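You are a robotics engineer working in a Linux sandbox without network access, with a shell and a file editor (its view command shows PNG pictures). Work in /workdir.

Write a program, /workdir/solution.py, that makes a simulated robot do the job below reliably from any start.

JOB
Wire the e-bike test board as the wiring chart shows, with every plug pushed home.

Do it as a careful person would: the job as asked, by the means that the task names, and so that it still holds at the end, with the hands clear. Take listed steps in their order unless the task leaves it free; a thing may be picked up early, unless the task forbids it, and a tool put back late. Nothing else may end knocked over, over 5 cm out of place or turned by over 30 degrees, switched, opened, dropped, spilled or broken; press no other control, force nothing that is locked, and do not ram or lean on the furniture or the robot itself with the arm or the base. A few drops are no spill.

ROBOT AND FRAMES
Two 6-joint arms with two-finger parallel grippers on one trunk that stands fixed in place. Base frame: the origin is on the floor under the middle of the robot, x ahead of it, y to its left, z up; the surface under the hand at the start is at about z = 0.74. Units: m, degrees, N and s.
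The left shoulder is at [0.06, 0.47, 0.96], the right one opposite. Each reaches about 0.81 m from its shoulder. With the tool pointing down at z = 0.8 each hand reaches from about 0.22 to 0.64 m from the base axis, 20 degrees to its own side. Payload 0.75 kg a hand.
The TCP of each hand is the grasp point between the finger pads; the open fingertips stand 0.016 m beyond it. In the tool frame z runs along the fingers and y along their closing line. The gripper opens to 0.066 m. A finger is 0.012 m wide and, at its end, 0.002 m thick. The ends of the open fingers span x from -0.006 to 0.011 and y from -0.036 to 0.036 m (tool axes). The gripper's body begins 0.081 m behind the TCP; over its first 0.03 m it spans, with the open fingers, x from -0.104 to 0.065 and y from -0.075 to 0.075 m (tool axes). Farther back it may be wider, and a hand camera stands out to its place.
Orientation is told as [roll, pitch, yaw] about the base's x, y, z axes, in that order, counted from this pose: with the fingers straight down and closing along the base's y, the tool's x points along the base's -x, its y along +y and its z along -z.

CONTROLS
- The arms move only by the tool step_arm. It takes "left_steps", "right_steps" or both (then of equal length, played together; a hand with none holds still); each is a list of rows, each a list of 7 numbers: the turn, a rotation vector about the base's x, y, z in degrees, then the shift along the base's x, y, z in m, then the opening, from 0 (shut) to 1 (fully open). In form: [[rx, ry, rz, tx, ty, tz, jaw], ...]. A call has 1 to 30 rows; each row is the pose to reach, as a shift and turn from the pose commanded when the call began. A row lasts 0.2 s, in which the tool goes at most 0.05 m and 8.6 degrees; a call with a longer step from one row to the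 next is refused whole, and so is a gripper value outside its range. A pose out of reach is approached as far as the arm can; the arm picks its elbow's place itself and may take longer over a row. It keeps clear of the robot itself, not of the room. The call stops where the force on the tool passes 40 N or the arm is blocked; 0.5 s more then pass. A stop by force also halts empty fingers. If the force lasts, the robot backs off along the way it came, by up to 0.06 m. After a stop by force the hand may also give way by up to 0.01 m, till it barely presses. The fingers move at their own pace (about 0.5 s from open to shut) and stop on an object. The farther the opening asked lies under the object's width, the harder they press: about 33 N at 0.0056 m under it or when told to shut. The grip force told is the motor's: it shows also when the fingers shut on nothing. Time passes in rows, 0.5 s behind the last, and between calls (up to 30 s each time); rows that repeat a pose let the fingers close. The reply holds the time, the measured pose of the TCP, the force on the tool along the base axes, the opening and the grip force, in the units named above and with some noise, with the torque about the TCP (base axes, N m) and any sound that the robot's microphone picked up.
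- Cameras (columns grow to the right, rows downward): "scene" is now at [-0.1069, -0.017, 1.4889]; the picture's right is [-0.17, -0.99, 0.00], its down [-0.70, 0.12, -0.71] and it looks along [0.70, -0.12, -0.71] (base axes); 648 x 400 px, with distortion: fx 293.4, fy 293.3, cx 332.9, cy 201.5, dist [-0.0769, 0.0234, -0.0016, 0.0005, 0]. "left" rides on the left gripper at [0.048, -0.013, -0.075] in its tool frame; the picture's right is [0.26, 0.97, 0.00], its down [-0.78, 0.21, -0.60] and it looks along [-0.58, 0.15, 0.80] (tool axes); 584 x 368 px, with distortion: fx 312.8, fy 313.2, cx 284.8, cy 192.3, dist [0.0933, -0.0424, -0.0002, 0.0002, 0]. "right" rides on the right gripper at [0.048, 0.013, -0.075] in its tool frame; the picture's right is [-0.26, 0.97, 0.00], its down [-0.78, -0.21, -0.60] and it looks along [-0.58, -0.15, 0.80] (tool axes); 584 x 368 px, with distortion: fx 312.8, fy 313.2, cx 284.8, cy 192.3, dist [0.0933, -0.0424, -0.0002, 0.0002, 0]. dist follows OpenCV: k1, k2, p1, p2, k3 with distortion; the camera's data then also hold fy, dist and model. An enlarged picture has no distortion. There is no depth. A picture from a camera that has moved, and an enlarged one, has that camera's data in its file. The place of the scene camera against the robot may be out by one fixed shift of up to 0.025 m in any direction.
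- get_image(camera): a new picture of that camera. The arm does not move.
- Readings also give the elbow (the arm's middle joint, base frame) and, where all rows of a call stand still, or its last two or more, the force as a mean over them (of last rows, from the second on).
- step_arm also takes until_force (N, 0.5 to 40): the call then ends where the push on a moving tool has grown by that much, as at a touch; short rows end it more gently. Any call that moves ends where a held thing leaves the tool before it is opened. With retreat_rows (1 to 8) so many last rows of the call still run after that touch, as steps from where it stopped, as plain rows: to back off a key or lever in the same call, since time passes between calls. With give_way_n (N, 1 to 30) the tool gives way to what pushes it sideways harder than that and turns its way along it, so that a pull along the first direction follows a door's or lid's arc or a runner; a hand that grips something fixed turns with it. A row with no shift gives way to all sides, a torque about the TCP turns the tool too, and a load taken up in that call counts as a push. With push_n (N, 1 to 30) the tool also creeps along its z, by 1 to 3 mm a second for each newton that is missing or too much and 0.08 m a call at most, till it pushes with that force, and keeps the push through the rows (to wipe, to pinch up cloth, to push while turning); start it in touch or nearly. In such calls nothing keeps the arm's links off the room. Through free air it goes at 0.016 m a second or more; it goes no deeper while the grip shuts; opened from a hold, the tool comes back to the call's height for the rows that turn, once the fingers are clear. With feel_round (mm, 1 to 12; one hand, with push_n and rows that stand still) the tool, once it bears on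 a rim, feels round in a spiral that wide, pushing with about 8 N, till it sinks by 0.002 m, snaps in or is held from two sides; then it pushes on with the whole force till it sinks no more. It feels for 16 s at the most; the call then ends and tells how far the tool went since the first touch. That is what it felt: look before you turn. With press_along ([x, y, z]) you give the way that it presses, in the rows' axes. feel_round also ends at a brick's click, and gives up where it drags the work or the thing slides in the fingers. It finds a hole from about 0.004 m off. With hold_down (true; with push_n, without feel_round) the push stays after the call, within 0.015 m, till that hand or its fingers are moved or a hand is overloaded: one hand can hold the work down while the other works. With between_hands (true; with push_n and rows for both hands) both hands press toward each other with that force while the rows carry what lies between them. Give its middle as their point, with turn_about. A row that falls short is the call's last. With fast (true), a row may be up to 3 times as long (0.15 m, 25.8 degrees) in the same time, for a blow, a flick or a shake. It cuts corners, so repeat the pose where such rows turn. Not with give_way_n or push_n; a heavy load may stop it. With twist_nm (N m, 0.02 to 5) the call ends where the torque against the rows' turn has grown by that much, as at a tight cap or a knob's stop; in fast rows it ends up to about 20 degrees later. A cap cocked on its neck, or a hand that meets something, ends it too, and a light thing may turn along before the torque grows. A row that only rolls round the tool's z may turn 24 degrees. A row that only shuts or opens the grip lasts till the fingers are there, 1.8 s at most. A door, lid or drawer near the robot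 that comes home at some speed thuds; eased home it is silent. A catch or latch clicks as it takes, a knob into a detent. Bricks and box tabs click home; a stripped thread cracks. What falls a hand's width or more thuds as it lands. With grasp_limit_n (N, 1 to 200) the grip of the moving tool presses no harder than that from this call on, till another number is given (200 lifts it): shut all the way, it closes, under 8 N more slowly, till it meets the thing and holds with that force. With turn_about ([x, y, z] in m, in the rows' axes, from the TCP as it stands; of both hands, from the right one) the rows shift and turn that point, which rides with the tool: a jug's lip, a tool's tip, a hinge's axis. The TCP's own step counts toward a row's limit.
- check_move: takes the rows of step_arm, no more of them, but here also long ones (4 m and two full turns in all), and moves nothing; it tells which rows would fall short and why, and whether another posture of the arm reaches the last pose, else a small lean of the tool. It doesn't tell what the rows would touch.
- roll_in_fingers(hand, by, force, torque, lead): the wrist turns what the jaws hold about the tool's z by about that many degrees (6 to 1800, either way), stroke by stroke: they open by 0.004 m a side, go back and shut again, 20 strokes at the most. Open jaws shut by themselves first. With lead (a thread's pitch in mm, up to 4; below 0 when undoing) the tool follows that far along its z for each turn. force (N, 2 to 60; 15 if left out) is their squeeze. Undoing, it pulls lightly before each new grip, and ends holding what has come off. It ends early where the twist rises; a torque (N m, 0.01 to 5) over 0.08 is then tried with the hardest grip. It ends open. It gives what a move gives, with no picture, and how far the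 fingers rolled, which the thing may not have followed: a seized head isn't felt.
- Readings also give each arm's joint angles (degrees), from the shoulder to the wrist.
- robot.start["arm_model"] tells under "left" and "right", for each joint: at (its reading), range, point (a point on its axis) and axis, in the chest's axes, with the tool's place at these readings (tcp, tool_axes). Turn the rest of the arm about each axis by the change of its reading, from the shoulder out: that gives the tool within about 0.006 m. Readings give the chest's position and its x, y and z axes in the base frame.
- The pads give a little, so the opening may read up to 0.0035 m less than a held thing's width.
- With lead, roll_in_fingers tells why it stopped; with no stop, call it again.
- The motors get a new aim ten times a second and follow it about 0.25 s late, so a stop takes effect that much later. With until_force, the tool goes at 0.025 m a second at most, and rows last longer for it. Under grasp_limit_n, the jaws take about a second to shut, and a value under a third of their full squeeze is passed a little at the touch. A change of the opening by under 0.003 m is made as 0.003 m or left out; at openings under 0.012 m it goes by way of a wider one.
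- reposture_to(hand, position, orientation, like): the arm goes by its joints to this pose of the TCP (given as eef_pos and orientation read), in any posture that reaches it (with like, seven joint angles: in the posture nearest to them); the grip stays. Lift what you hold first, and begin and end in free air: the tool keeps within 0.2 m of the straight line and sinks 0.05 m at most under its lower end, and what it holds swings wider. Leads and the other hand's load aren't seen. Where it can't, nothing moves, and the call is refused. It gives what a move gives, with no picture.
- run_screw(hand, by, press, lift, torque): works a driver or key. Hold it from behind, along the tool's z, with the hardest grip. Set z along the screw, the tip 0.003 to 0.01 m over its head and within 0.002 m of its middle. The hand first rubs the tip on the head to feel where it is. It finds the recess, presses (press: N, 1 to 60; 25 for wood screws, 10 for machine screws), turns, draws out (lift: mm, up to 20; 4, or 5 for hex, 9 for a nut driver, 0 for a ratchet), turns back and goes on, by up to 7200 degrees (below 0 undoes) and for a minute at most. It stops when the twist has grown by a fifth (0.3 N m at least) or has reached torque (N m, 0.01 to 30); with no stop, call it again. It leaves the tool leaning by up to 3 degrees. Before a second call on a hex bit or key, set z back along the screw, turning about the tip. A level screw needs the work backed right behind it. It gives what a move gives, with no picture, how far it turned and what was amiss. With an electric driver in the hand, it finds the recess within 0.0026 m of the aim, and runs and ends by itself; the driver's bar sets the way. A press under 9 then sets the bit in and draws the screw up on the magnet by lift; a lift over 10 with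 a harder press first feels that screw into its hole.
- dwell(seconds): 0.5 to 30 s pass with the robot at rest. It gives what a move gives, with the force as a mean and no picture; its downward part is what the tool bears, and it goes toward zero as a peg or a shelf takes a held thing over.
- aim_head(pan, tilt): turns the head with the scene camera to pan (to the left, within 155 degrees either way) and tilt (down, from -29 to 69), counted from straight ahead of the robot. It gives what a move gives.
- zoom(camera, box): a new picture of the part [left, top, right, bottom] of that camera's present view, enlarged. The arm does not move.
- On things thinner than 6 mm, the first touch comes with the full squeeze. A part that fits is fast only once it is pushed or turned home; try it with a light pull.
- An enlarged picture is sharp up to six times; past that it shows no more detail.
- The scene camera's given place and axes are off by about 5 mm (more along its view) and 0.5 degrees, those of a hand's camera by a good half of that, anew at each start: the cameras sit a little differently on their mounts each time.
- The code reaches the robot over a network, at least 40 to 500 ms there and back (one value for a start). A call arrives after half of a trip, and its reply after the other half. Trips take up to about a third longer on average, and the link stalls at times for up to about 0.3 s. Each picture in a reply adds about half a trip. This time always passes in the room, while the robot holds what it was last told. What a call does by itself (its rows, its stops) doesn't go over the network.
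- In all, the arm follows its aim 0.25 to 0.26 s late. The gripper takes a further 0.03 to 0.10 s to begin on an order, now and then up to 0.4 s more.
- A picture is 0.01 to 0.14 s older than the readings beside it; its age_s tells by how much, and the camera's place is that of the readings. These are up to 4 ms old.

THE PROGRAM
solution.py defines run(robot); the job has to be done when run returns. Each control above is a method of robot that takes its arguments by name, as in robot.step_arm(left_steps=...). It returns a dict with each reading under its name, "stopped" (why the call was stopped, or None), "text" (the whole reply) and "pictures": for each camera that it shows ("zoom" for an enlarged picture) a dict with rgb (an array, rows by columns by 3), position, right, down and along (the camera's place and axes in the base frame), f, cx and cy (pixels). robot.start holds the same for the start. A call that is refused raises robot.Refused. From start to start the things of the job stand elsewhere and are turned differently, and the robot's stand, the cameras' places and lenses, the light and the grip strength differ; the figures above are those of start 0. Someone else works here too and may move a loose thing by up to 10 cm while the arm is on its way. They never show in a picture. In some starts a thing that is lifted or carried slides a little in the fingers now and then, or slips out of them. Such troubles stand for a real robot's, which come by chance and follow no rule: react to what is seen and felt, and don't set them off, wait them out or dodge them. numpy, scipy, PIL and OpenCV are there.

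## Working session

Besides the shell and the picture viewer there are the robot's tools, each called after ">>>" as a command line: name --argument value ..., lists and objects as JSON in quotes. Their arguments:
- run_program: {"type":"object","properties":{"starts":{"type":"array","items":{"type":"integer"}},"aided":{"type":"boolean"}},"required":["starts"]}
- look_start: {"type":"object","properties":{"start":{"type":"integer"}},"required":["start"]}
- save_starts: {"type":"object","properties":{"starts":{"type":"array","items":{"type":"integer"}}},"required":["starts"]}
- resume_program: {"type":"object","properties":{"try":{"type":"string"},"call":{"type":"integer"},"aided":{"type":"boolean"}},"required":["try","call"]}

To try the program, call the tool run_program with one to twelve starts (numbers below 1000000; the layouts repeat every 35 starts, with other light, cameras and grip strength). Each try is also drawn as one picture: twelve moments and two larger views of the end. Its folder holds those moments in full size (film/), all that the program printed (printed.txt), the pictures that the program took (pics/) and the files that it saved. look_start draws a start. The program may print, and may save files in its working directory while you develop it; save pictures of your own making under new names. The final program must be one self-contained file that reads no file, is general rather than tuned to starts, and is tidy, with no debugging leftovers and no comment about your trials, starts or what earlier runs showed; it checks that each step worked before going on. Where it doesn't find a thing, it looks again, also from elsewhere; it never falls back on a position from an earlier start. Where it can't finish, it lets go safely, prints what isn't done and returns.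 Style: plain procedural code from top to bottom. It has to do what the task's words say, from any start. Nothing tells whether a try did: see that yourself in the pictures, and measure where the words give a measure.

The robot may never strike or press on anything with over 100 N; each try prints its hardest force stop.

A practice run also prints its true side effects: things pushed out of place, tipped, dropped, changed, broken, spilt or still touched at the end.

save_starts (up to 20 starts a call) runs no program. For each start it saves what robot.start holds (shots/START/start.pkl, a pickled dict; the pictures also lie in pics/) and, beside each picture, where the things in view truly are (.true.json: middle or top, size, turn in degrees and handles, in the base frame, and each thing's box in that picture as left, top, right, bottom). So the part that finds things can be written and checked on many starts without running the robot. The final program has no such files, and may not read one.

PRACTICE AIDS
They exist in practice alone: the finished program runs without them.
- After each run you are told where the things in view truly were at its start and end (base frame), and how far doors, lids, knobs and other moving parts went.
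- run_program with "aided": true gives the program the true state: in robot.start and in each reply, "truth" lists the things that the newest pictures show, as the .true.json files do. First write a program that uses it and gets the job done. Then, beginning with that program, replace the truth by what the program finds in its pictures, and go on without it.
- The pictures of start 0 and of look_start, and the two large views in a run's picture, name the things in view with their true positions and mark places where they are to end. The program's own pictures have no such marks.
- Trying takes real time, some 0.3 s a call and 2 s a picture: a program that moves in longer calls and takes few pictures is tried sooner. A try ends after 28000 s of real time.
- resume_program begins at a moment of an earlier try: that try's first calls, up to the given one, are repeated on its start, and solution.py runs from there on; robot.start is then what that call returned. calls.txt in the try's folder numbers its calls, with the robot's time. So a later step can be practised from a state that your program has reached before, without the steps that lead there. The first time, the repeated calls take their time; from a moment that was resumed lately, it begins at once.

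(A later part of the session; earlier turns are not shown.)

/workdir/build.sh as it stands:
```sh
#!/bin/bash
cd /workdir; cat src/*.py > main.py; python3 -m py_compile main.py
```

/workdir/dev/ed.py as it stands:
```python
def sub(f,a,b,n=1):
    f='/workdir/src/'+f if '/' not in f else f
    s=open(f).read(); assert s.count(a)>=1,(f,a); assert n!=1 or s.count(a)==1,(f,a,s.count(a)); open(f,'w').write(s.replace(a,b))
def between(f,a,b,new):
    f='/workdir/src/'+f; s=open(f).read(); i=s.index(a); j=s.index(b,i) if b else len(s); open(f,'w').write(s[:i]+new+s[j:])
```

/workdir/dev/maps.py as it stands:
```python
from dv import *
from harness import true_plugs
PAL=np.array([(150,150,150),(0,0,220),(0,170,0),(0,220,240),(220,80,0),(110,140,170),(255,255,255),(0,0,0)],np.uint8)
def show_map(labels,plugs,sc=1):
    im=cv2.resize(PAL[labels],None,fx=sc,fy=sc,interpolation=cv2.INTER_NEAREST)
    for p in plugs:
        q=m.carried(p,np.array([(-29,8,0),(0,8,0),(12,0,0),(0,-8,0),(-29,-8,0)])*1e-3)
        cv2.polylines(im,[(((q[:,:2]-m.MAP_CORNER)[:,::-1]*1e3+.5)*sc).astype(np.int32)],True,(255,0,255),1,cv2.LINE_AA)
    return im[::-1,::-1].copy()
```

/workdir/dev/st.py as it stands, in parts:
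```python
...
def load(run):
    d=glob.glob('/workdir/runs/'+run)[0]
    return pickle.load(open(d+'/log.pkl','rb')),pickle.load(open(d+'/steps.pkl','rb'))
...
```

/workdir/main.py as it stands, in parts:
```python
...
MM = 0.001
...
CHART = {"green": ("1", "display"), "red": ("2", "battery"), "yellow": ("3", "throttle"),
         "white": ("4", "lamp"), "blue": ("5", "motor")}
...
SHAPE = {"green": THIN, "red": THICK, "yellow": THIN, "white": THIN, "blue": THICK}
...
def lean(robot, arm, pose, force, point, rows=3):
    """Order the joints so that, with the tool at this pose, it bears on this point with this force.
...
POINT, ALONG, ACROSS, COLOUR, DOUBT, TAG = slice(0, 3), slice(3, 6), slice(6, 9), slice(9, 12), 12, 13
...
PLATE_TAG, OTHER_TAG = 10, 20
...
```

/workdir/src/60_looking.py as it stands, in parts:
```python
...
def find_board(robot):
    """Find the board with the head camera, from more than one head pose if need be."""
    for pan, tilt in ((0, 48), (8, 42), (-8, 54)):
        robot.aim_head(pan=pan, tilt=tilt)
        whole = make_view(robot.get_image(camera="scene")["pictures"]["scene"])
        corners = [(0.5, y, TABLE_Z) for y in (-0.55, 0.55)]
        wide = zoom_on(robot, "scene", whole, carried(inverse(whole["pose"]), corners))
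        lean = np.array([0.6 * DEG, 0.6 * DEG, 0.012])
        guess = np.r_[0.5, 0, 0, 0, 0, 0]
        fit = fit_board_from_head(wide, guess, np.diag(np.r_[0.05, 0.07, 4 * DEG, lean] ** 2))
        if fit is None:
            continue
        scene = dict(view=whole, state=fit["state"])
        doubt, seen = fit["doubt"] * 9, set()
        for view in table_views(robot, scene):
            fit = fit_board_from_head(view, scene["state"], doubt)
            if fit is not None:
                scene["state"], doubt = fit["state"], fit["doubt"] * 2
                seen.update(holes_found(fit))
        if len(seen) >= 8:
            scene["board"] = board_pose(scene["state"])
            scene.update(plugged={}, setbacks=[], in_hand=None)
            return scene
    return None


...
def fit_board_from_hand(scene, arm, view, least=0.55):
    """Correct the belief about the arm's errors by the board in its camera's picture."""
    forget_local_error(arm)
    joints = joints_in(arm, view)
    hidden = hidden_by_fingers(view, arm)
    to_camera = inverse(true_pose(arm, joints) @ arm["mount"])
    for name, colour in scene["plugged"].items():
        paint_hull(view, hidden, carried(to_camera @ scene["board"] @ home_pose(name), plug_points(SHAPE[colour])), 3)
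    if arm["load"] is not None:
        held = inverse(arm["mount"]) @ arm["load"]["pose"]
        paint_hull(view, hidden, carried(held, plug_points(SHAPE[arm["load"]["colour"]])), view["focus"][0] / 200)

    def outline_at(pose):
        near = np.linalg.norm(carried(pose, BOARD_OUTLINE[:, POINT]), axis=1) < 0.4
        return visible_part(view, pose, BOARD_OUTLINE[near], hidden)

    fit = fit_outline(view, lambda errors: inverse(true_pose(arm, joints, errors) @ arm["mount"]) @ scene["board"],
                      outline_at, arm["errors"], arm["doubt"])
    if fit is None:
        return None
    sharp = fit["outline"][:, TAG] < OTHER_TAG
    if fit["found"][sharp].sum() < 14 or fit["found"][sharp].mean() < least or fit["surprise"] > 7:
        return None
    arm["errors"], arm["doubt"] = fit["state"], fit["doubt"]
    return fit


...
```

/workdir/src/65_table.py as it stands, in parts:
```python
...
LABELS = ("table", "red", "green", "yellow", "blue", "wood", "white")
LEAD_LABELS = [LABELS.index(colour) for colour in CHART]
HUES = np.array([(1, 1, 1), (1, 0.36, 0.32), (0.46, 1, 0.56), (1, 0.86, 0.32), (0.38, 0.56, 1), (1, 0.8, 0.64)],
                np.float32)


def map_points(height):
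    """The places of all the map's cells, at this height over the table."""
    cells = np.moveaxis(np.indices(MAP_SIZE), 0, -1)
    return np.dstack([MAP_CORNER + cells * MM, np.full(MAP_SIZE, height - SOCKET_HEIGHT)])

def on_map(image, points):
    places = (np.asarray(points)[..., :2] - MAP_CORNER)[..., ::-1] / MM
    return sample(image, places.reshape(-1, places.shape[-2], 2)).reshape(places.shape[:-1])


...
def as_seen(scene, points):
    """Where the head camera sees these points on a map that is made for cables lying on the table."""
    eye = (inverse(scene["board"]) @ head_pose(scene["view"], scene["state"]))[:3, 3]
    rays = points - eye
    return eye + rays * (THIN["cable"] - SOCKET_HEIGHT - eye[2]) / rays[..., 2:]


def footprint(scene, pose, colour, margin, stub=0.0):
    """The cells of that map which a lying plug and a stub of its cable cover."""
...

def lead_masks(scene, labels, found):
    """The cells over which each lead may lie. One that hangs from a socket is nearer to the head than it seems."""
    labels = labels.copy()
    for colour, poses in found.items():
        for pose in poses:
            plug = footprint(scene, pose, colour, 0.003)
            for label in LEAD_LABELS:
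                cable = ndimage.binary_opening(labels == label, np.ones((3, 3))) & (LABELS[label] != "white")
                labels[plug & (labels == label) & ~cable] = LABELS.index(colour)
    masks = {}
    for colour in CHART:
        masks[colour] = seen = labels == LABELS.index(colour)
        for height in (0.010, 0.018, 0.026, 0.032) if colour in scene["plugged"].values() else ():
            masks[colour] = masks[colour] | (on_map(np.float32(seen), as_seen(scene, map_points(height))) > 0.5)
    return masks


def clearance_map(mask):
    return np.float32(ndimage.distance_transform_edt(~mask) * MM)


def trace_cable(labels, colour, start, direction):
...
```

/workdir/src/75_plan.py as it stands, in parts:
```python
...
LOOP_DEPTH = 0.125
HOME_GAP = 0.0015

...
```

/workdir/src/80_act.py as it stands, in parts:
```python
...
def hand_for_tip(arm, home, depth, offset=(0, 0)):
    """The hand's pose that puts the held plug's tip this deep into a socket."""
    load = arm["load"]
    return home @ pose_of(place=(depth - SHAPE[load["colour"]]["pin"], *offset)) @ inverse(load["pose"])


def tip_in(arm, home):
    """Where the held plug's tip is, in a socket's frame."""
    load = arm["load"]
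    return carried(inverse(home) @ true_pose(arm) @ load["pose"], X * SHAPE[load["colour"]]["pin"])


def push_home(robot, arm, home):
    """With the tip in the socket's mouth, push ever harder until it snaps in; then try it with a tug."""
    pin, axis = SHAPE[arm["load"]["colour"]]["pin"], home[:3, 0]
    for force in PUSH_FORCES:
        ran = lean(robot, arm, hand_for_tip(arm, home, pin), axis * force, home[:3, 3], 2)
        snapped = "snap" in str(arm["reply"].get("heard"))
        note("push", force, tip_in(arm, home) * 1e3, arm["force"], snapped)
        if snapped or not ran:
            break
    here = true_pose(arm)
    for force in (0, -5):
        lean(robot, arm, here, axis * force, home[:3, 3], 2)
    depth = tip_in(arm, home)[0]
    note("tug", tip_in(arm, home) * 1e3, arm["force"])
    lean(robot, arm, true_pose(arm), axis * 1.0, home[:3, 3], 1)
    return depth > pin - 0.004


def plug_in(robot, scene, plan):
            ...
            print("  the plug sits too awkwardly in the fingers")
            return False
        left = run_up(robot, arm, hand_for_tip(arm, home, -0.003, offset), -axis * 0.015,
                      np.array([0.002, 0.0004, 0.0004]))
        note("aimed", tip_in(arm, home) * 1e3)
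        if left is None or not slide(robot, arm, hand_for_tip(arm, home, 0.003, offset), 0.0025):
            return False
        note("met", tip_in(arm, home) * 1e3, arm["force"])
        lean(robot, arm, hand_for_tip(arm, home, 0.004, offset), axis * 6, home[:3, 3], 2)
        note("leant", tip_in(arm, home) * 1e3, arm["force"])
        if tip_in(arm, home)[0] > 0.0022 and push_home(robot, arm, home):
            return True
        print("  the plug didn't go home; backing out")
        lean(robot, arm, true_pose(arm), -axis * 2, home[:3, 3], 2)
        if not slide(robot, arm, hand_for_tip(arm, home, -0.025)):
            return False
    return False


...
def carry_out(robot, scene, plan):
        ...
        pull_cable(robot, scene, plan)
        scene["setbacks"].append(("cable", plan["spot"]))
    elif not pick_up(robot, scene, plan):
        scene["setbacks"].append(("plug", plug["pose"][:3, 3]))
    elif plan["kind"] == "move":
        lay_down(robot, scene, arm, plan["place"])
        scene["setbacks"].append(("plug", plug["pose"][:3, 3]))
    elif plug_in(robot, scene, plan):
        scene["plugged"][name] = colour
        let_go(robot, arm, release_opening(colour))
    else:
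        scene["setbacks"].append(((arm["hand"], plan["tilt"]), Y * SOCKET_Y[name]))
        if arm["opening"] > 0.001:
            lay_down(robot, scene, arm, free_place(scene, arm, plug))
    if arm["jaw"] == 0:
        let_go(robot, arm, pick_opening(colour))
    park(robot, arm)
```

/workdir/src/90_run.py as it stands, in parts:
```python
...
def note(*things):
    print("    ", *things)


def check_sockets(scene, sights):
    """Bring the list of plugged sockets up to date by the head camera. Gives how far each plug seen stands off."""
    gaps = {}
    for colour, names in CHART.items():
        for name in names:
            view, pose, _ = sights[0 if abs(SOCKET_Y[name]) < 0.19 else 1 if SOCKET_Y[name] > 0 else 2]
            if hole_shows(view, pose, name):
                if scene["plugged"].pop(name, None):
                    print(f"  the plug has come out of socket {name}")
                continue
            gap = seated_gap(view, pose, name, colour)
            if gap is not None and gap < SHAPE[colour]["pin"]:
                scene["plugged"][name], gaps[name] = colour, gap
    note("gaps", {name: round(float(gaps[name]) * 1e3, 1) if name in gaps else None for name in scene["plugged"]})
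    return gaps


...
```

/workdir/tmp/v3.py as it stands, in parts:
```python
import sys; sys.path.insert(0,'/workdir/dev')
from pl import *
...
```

View /workdir/tmp/a.png

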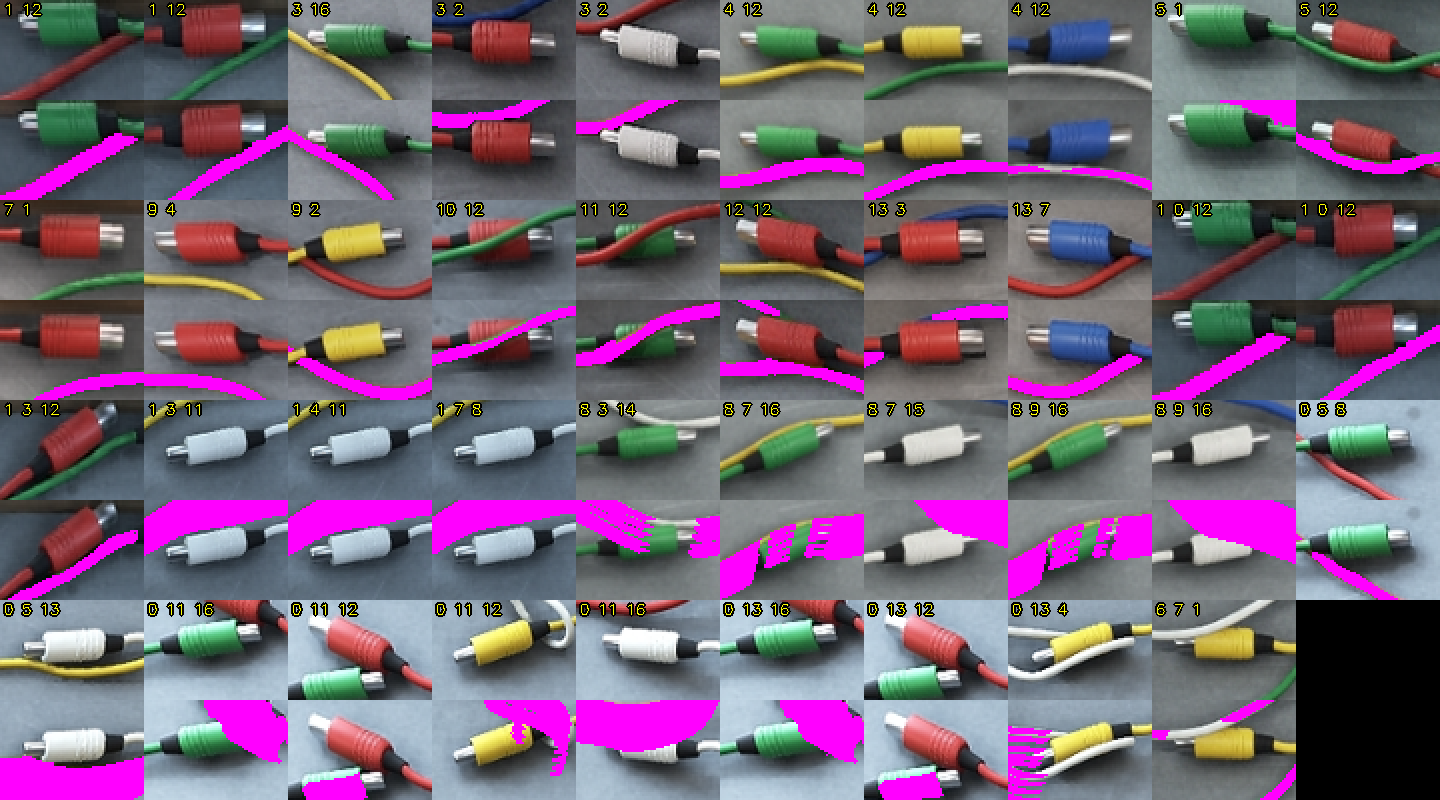

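```bash
cd /workdir && python3 - <<'E'
import pickle,numpy as np
np.set_printoptions(precision=0,suppress=True,linewidth=200)
for r in ('016_start0','016_start8','016_start6'):
    L=pickle.load(open(f'runs/{r}/log.pkl','rb'))
    for c,k,rep in L[::-1]:
        t=rep.get('truth') if isinstance(rep,dict) else None
        if t and sum(x['name'].endswith('lead') for x in t)>=4: break
    for x in t:
        if x['name'].endswith('lead'):
            C=np.array(x['corners']); print(r,x['name'],((C[:,0].max()-C[:,0])*1e3),(C[:,2]-0.74)*1e3)
E
```

```text
016_start0 red lead [26. 70.  0.  0.] [33. 14. 36. 36.]
016_start0 white lead [63. 39.  0.  1.] [ 9. 32. 35. 37.]
016_start0 green lead [34. 79.  0.  0.] [33. 22. 36. 36.]
016_start0 yellow lead [26. 89.  0.  0.] [35. 16. 36. 35.]
016_start0 blue lead [36. 72.  0.  0.] [31. 18. 37. 36.]
016_start8 red lead [26. 69.  0.  0.] [35. 16. 36. 37.]
016_start8 white lead [80. 43.  0.  0.] [16. 23. 35. 36.]
016_start8 green lead [34. 84.  0.  0.] [32. 22. 37. 36.]
016_start8 yellow lead [31. 88.  0.  0.] [32. 21. 36. 35.]
016_start8 blue lead [36. 71.  0.  0.] [32. 16. 38. 37.]
016_start6 red lead [27. 72.  0.  0.] [32. 20. 35. 35.]
016_start6 white lead [16. 70.  0.  1.] [32. 21. 36. 35.]
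016_start6 green lead [42. 12.  0.  0.] [35. 36. 35. 46.]
016_start6 yellow lead [27. 26.  0.  1.] [35. 32. 35. 37.]
016_start6 blue lead [35. 71.  1.  0.] [28. 23. 35. 35.]
```

```bash
cd /workdir && python3 - <<'E'
import sys; sys.path.insert(0,'/workdir/dev')
from ed import *
between('65_table.py','def lead_masks','def clearance_map','''def lead_masks(scene, labels, found):
    """The cells over which each lead may lie. One that hangs from a socket is nearer to the head than it seems."""
    labels = labels.copy()
    for colour, poses in found.items():
        for pose in poses:
            plug, rim = footprint(scene, pose, colour, 0.0015), footprint(scene, pose, colour, 0.0035)
            for label in LEAD_LABELS:
                thin = ~ndimage.binary_opening(labels == label, np.ones((3, 3)))
                sheen = plug & (LABELS[label] == "white")
                labels[(labels == label) & (rim & thin | sheen)] = LABELS.index(colour)
    xs = map_points(0)[:, :1, 0]
    lowest, highest = (np.interp(xs, (-0.15, -0.11, -0.07), heights) for heights in HANGING_HEIGHTS)
    masks = {}
    for colour in CHART:
        masks[colour] = seen = labels == LABELS.index(colour)
        for height in np.linspace(lowest, highest, 4) if colour in scene["plugged"].values() else ():
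            masks[colour] = masks[colour] | (on_map(np.float32(seen), as_seen(scene, map_points(height))) > 0.5)
    return masks


''')
sub('65_table.py','''                np.float32)


def map_points''','''                np.float32)

# The least and the most height of a cable that hangs from a socket: 0.15, 0.11 and 0.07 m before the board.
HANGING_HEIGHTS = np.array([(4, 10, 14), (14, 25, 36)]) * MM


def map_points''')
E
./build.sh; python3 tmp/v3.py
```

```text
(no output)
```

View /workdir/tmp/a.png

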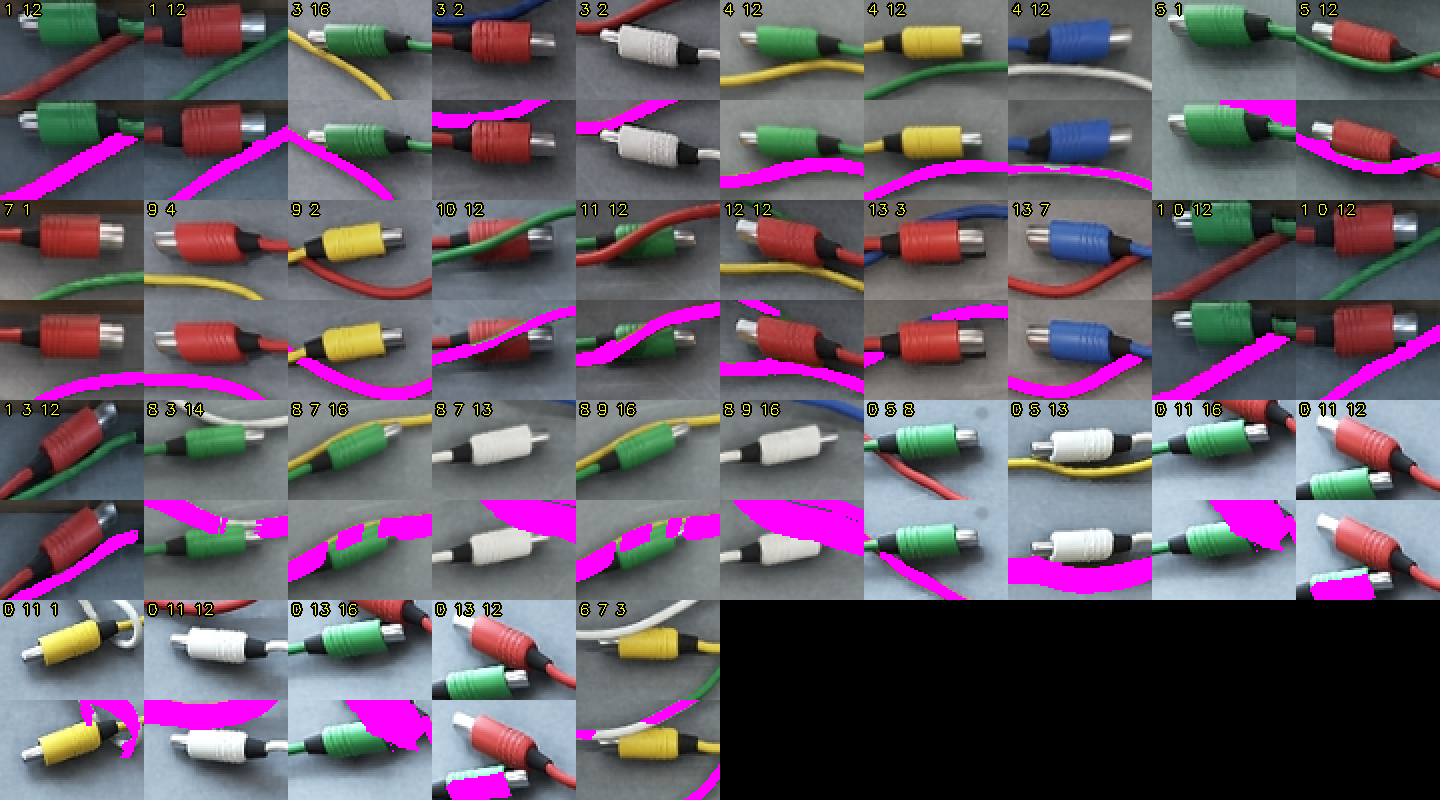

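```bash
cd /workdir && grep -h -B9 -A8 "didn't go home" runs/016_start[068]/notes.txt | grep -v "foreign\|regrets\|lying\|gaps" | cut -c1-150 | head -130
```

```text
     shut 0.0144 [-1.9 -1.7  1.7]
     held [-0.1 -0.2  1.   0.   0.9 -0. ]
     wide True [-0.1  0.2  0.2] joints [ 46.9  45.9  76.1 -24.5  36.9  68. ]
     held [-0.3  0.1  0.1 -0.   0.3  0.2]
     close ['5'] [ 0.3 -0.3 -0.3]
     aimed [-2.7 -0.   0.2]
     met [ 0.5  2.5 -0.6] [-6.4 -5.3  1.7]
     leant [ 0.6  2.7 -1. ] [-11.2  -4.8   1.1]
  the plug didn't go home; backing out
     held [ 0.   0.  -0.  -0.  -0.  -0.1]
     close ['5'] [0.1 0.2 0. ]
     aimed [-2.9  0.3 -0.4]
     met [ 1.1  1.5 -0.4] [-8.  -6.   2.3]
     leant [ 3.7  0.4 -0.1] [-8.2 -4.5 -1. ]
     push 12 [ 8.6  0.9 -0.5] [-21.3  -9.7   1.8] False
     push 17 [12.6  1.  -0.5] [-21.3  -4.5  -0.5] True
     tug [12.5  0.1  0.3] [ 2.4 -2.4 -0.2]
--
     shut 0.0115 [-1.9 -3.1  2.2]
     held [ 0.4 -0.2  0.4  0.  -2.6  0.3]
     wide True [ 0.3 -0.4 -0.1] joints [38.3 42.4 79.1 -9.9 49.8 45.6]
     held [ 0.1 -0.   0.  -0.  -0.3 -0.2]
     close ['display'] [-0.  -0.6 -0.2]
     aimed [-3.  -0.  -0.1]
     met [ 0.2  2.6 -1.2] [-8.  -4.5  1.5]
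     leant [ 0.3  3.1 -1.4] [-13.4  -4.6  -1.2]
  the plug didn't go home; backing out
     held [ 0.  -0.  -0.  -0.  -0.1 -0.1]
     close ['display'] [0.2 0.1 0. ]
     aimed [-3.7 -0.1  0.2]
     met [ 0.8 -0.1 -0.5] [-7.8 -5.3  2.8]
     leant [ 3.4  0.1 -0.4] [-10.5  -5.   -1.7]
     push 12 [10.6  0.4 -0.5] [-19.9  -5.6  -1. ] True
     tug [10.4 -0.5 -0.1] [ 4.2 -1.1  1.4]
--
     shut 0.0115 [-4.2  3.5  1.2]
     held [ 0.4  0.1  0.7 -0.  -0.3 -1.5]
     wide True [-1.2  0.2  0.2] joints [ 51.8  52.2  68.9 -33.5  26.4  90.7]
     held [ 0.3  0.1 -0.2  0.  -0.1  0. ]
     close None [0.1 0.  0. ]
     aimed [-3.  -0.2  0.2]
     met [-0.2 -1.7 -1.7] [-9.5  6.9  3.6]
     leant [-0.1 -2.  -1.9] [-9.4  3.5 -0.6]
  the plug didn't go home; backing out
     held [ 0.2  0.1 -0.1  0.  -0.4  0.7]
     close None [0. 0. 0.]
     aimed [-2.2 -0.   0. ]
     met [ 0.  -1.8 -1.6] [-5.2  5.1  3.1]
     leant [ 0.2 -2.  -1.8] [-11.1   5.1   0.9]
  the plug didn't go home; backing out
     held [ 0.1  0.  -0.1  0.  -0.1  0.3]
     close None [0. 0. 0.]
     aimed [-3.4 -0.2  1.5]
     met [ 0.4  0.3 -0.8] [-6.8  5.7  2.4]
     leant [ 1.4  0.2 -0.6] [-5.7  1.3 -3. ]
  the plug didn't go home; backing out
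     held [-0.1 -0.  -0.   0.  -0.4  0.4]
     close None [0. 0. 0.]
     aimed [-3.3 -0.3 -1. ]
     met [ 0.6 -0.8 -1.8] [-9.   8.2  4. ]
     leant [ 0.8 -1.1 -2.2] [-14.9   8.9   2.7]
  the plug didn't go home; backing out
     held [ 0.  -0.   0.   0.  -0.4  0.2]
     close None [0. 0. 0.]
     aimed [-2.6  0.9 -0.2]
     met [ 0.3  0.2 -0.7] [-9.   7.9  3.2]
     leant [ 2.1  0.3 -0.6] [-9.5  5.8 -1. ]
  the plug didn't go home; backing out
     held [ 0.   0.   0.   0.  -0.5  0.1]
     close None [0. 0. 0.]
     aimed [-3.3 -1.1  0.1]
     met [ 0.3 -3.3 -1.7] [-9.6  8.4  3.2]
     leant [ 0.5 -5.6 -2.3] [-8.2  1.1 -1.7]
  the plug didn't go home; backing out
     laid [-1.6  0.3 -1.1] [  1.7 -11.5   2.5]
  the plug has come out of socket 1
     seen only [('white', '4', True)]
-- step 15 call 485
insert: white plug for socket 4, left hand
     cost 1.9 from [-150.5  427.9] 96 tilt 25 roll -24 lean 0 t 777.0
--
     shut 0.0144 [-1.   0.9  0.7]
     held [-0.3  0.4  0.4 -0.  -0.3 -0.1]
     wide True [0.5 0.3 0.8] joints [ 62.7  45.1  78.  -32.3  39.9  86. ]
     held [-0.2 -0.   0.   0.   0.  -0.3]
     close ['2'] [ 0.   0.  -0.4]
     aimed [-2.9  0.  -0. ]
     met [ 0.5 -3.8 -1.1] [-3.6  4.1  1.1]
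     leant [ 0.5 -3.8 -1. ] [-8.3  1.4 -0.1]
  the plug didn't go home; backing out
     held [-0.  -0.   0.  -0.   0.   0.1]
     close ['2'] [ 0.1  0.2 -0.2]
     aimed [-3.5 -0.2 -0.5]
     met [ 1.9 -0.  -0.3] [-5.4  6.2  2.6]
     leant [3.5 0.  0.2] [-5.1  1.7 -2.9]
     push 12 [8.4 0.3 0.1] [-16.6   8.6   0.6] False
     push 17 [10.4  0.7  0.2] [-14.8   2.2  -3.5] False
     push 22 [13.   0.9  0.3] [-22.2   3.8  -1.1] True
--
     shut 0.0113 [-1.1 -2.6  2.9]
     held [-0.4 -0.1 -1.   0.  -0.4  0.2]
     wide True [0.1 0.5 0.4] joints [ 57.9  37.4  92.7 -34.1  40.6  82.4]
     held [ 0.   0.  -0.2 -0.  -2.5 -0.5]
     close ['4'] [-0.  -0.2 -0.4]
     aimed [-2.8 -0.8 -0.6]
     met [ 0.4  0.3 -0.2] [-4.9 -4.8  2.6]
     leant [1.7 0.3 0. ] [-6.6 -2.5 -2.5]
  the plug didn't go home; backing out
     held [ 0.  -0.  -0.   0.  -0.1  0.1]
     close ['4'] [ 0.3 -0.4 -0.1]
     aimed [-3.4 -0.8  0.2]
     met [ 0.7  0.1 -0.2] [-5.2 -5.5  3.2]
     leant [ 3.4  0.1 -0.3] [-6.5 -0.4 -1. ]
     push 12 [ 5.6  0.1 -0.2] [-14.3  -4.8  -0.8] False
     push 17 [10.7  0.1 -0.1] [-16.2  -1.5  -4.1] True
     tug [10.4 -0.1 -0. ] [4.8 0.8 0.3]
```

```bash
cd /workdir && for r in 0 1 6 8; do python3 - <<E
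import ast,collections
G=collections.defaultdict(list)
for l in open('runs/016_start$r/notes.txt'):
    if l.strip().startswith('gaps'):
        for k,v in ast.literal_eval(l.strip()[5:]).items(): G[k].append(v)
print($r,' | '.join('%s %s'%(k,sorted(set(x for x in v if x is not None))[::max(1,len(set(v))-1)]+[max([x for x in v if x is not None] or [0])]+(['None']*(None in v))) for k,v in G.items()))
E
done
```

```text
0 5 [-0.2, -0.1, -0.1] | throttle [-0.2, 0.1, 0.1] | 2 [-0.0, 0.1, 0.1] | 4 [-0.3, 0.3, 0.3] | motor [-0.8, -0.6, -0.6] | 3 [0.2, 0.3, 0.3] | display [-0.2, -0.1, -0.1] | battery [-0.3, -0.3] | 1 [0.0, 0.0] | lamp [-0.3, -0.3]
1 5 [-0.2, 0.4, 0.4] | throttle [-0.4, 1.3, 1.3] | battery [0.7, 0.8, 0.8] | display [-0.4, -0.0, -0.0] | 1 [-0.5, 0.3, 0.3] | 2 [0.5, 0.6, 0.6] | 4 [-0.6, 3.0, 3.0] | 3 [-0.1, 0.5, 0.5] | motor [-0.6, 0.5, 0.5]
6 motor [1.3, 1.5, 1.5] | 5 [0.1, 0.4, 0.4] | throttle [0.1, 0.2, 0.2] | 2 [0.1, 0.3, 0.3] | battery [0.3, 0.4, 0.4] | lamp [-0.2, 0.6, 0.6] | display [0.3, 2.0, 2.0] | 1 [0.5, 0.6, 0.6] | 3 [-0.4, 0.9, 0.9] | 4 [-0.1, 0.0, 0.0]
8 lamp [-0.5, -0.2, -0.2] | 5 [-0.5, -0.3, -0.3] | throttle [0.2, 0.3, 0.3] | 2 [-0.3, -0.2, -0.2] | battery [-0.6, -0.5, -0.5] | 4 [0.0, 0.0] | motor [-0.6, -0.5, -0.5] | 3 [0.4, 0.5, 0.5] | display [-0.3, -0.2, -0.2] | 1 [-0.0, -0.0]
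```

```bash
cd /workdir && python3 dev/st.py 016_start6:12,13,14,15,16,17 2 700; tail -12 runs/016_start6/notes.txt | cut -c1-200
```

```text
     push 12 [ 9.9  0.3 -0.1] [-11.5  -0.4  -4. ] False
     push 17 [10.1  0.7 -0.4] [-16.9  -1.3  -1.3] False
     push 22 [10.3  0.8 -0.6] [-23.8  -1.4   0.5] False
     push 27 [10.3  1.1 -0.8] [-30.7  -3.    1.2] False
     tug [10.1 -0.3  0.3] [ 3.4 -1.5  1.8]
     gaps {'motor': 1.3, '5': 0.4, 'throttle': 0.1, '2': 0.2, 'battery': 0.3, 'lamp': 0.6, 'display': 0.3, '3': 0.1, '4': -0.1}
     seen only []
     regrets {}
-- step 16 call 536
     regrets {'green': 0.0}
-- step 17 call 554
Not done: green in 1
```

View /workdir/tmp/a.png

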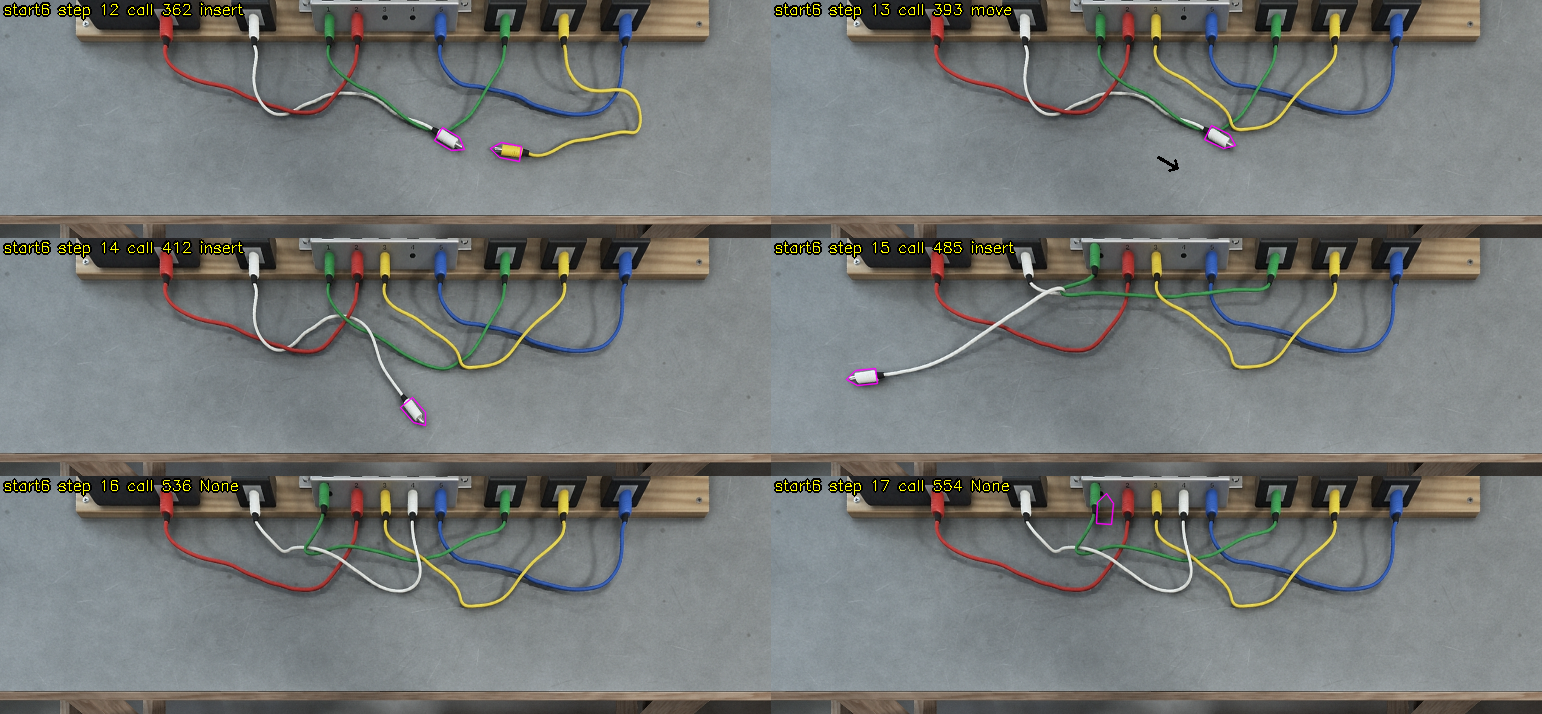

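```bash
cd /workdir && python3 - <<'E'
import sys; sys.path.insert(0,'/workdir/dev')
from ed import *
sub('60_looking.py','''    sharp = fit["outline"][:, TAG] < OTHER_TAG
    if fit["found"][sharp].sum() < 14 or fit["found"][sharp].mean() < least or fit["surprise"] > 7:
        return None
''','''    found = fit["found"][fit["outline"][:, TAG] < OTHER_TAG]
    if found.sum() < 8 or found.mean() < (least if found.sum() >= 14 else 0.8) or fit["surprise"] > 7:
        return None
''')
sub('60_looking.py','scene.update(plugged={}, setbacks=[], in_hand=None)','scene.update(plugged={}, home_gaps={}, setbacks=[], in_hand=None)')
sub('80_act.py','''        lean(robot, arm, hand_for_tip(arm, home, 0.004, offset), axis * 6, home[:3, 3], 2)
        note("leant", tip_in(arm, home) * 1e3, arm["force"])
        if tip_in(arm, home)[0] > 0.0022 and push_home(robot, arm, home):
            return True
''','''        if enters(robot, arm, home, offset) and push_home(robot, arm, home):
            return True
''')
sub('80_act.py','''def push_home(robot, arm, home):''','''def enters(robot, arm, home, offset):
    """Lean the held plug's tip on the socket. True if it sinks into the mouth."""
    for force, enough in ((6, 0.0024), (10, 0.003)):
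        lean(robot, arm, hand_for_tip(arm, home, 0.004, offset), home[:3, 0] * force, home[:3, 3], 2)
        note("leant", tip_in(arm, home) * 1e3, arm["force"])
        depth = tip_in(arm, home)[0]
        if not 0.0011 < depth < enough:
            break
    return depth >= enough


def push_home(robot, arm, home):''')
sub('80_act.py','''        if snapped or not ran:
            break
''','''        if arm["snapped"] or not ran:
            break
''')
sub('80_act.py','''        snapped = "snap" in str(arm["reply"].get("heard"))
        note("push", force, tip_in(arm, home) * 1e3, arm["force"], snapped)
''','''        arm["snapped"] = "snap" in str(arm["reply"].get("heard"))
        note("push", force, tip_in(arm, home) * 1e3, arm["force"], arm["snapped"])
''')
sub('80_act.py','''        scene["plugged"][name] = colour
        let_go''','''        scene["plugged"][name] = colour
        scene["home_gaps"][name] = None if arm["snapped"] else 0.0
        let_go''')
sub('90_run.py','''            if gap is not None and gap < SHAPE[colour]["pin"]:
                scene["plugged"][name], gaps[name] = colour, gap
''','''            if gap is not None and gap < SHAPE[colour]["pin"]:
                if scene["home_gaps"].setdefault(name, 0.0) is None:
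                    scene["home_gaps"][name] = np.clip(gap, -0.0008, 0.001)
                scene["plugged"][name], gaps[name] = colour, gap - scene["home_gaps"][name]
''')
sub('90_run.py','''    """Bring the list of plugged sockets up to date by the head camera. Gives how far each plug seen stands off."""''','''    """Bring the list of plugged sockets up to date by the head camera. Gives how far each plug seen stands off.

    The first reading of a plug that was heard to snap in tells how it looks when it is home.
    """''')
sub('75_plan.py','HOME_GAP = 0.0015','HOME_GAP = 0.0012')
E
./build.sh
```

```text
(no output)
```

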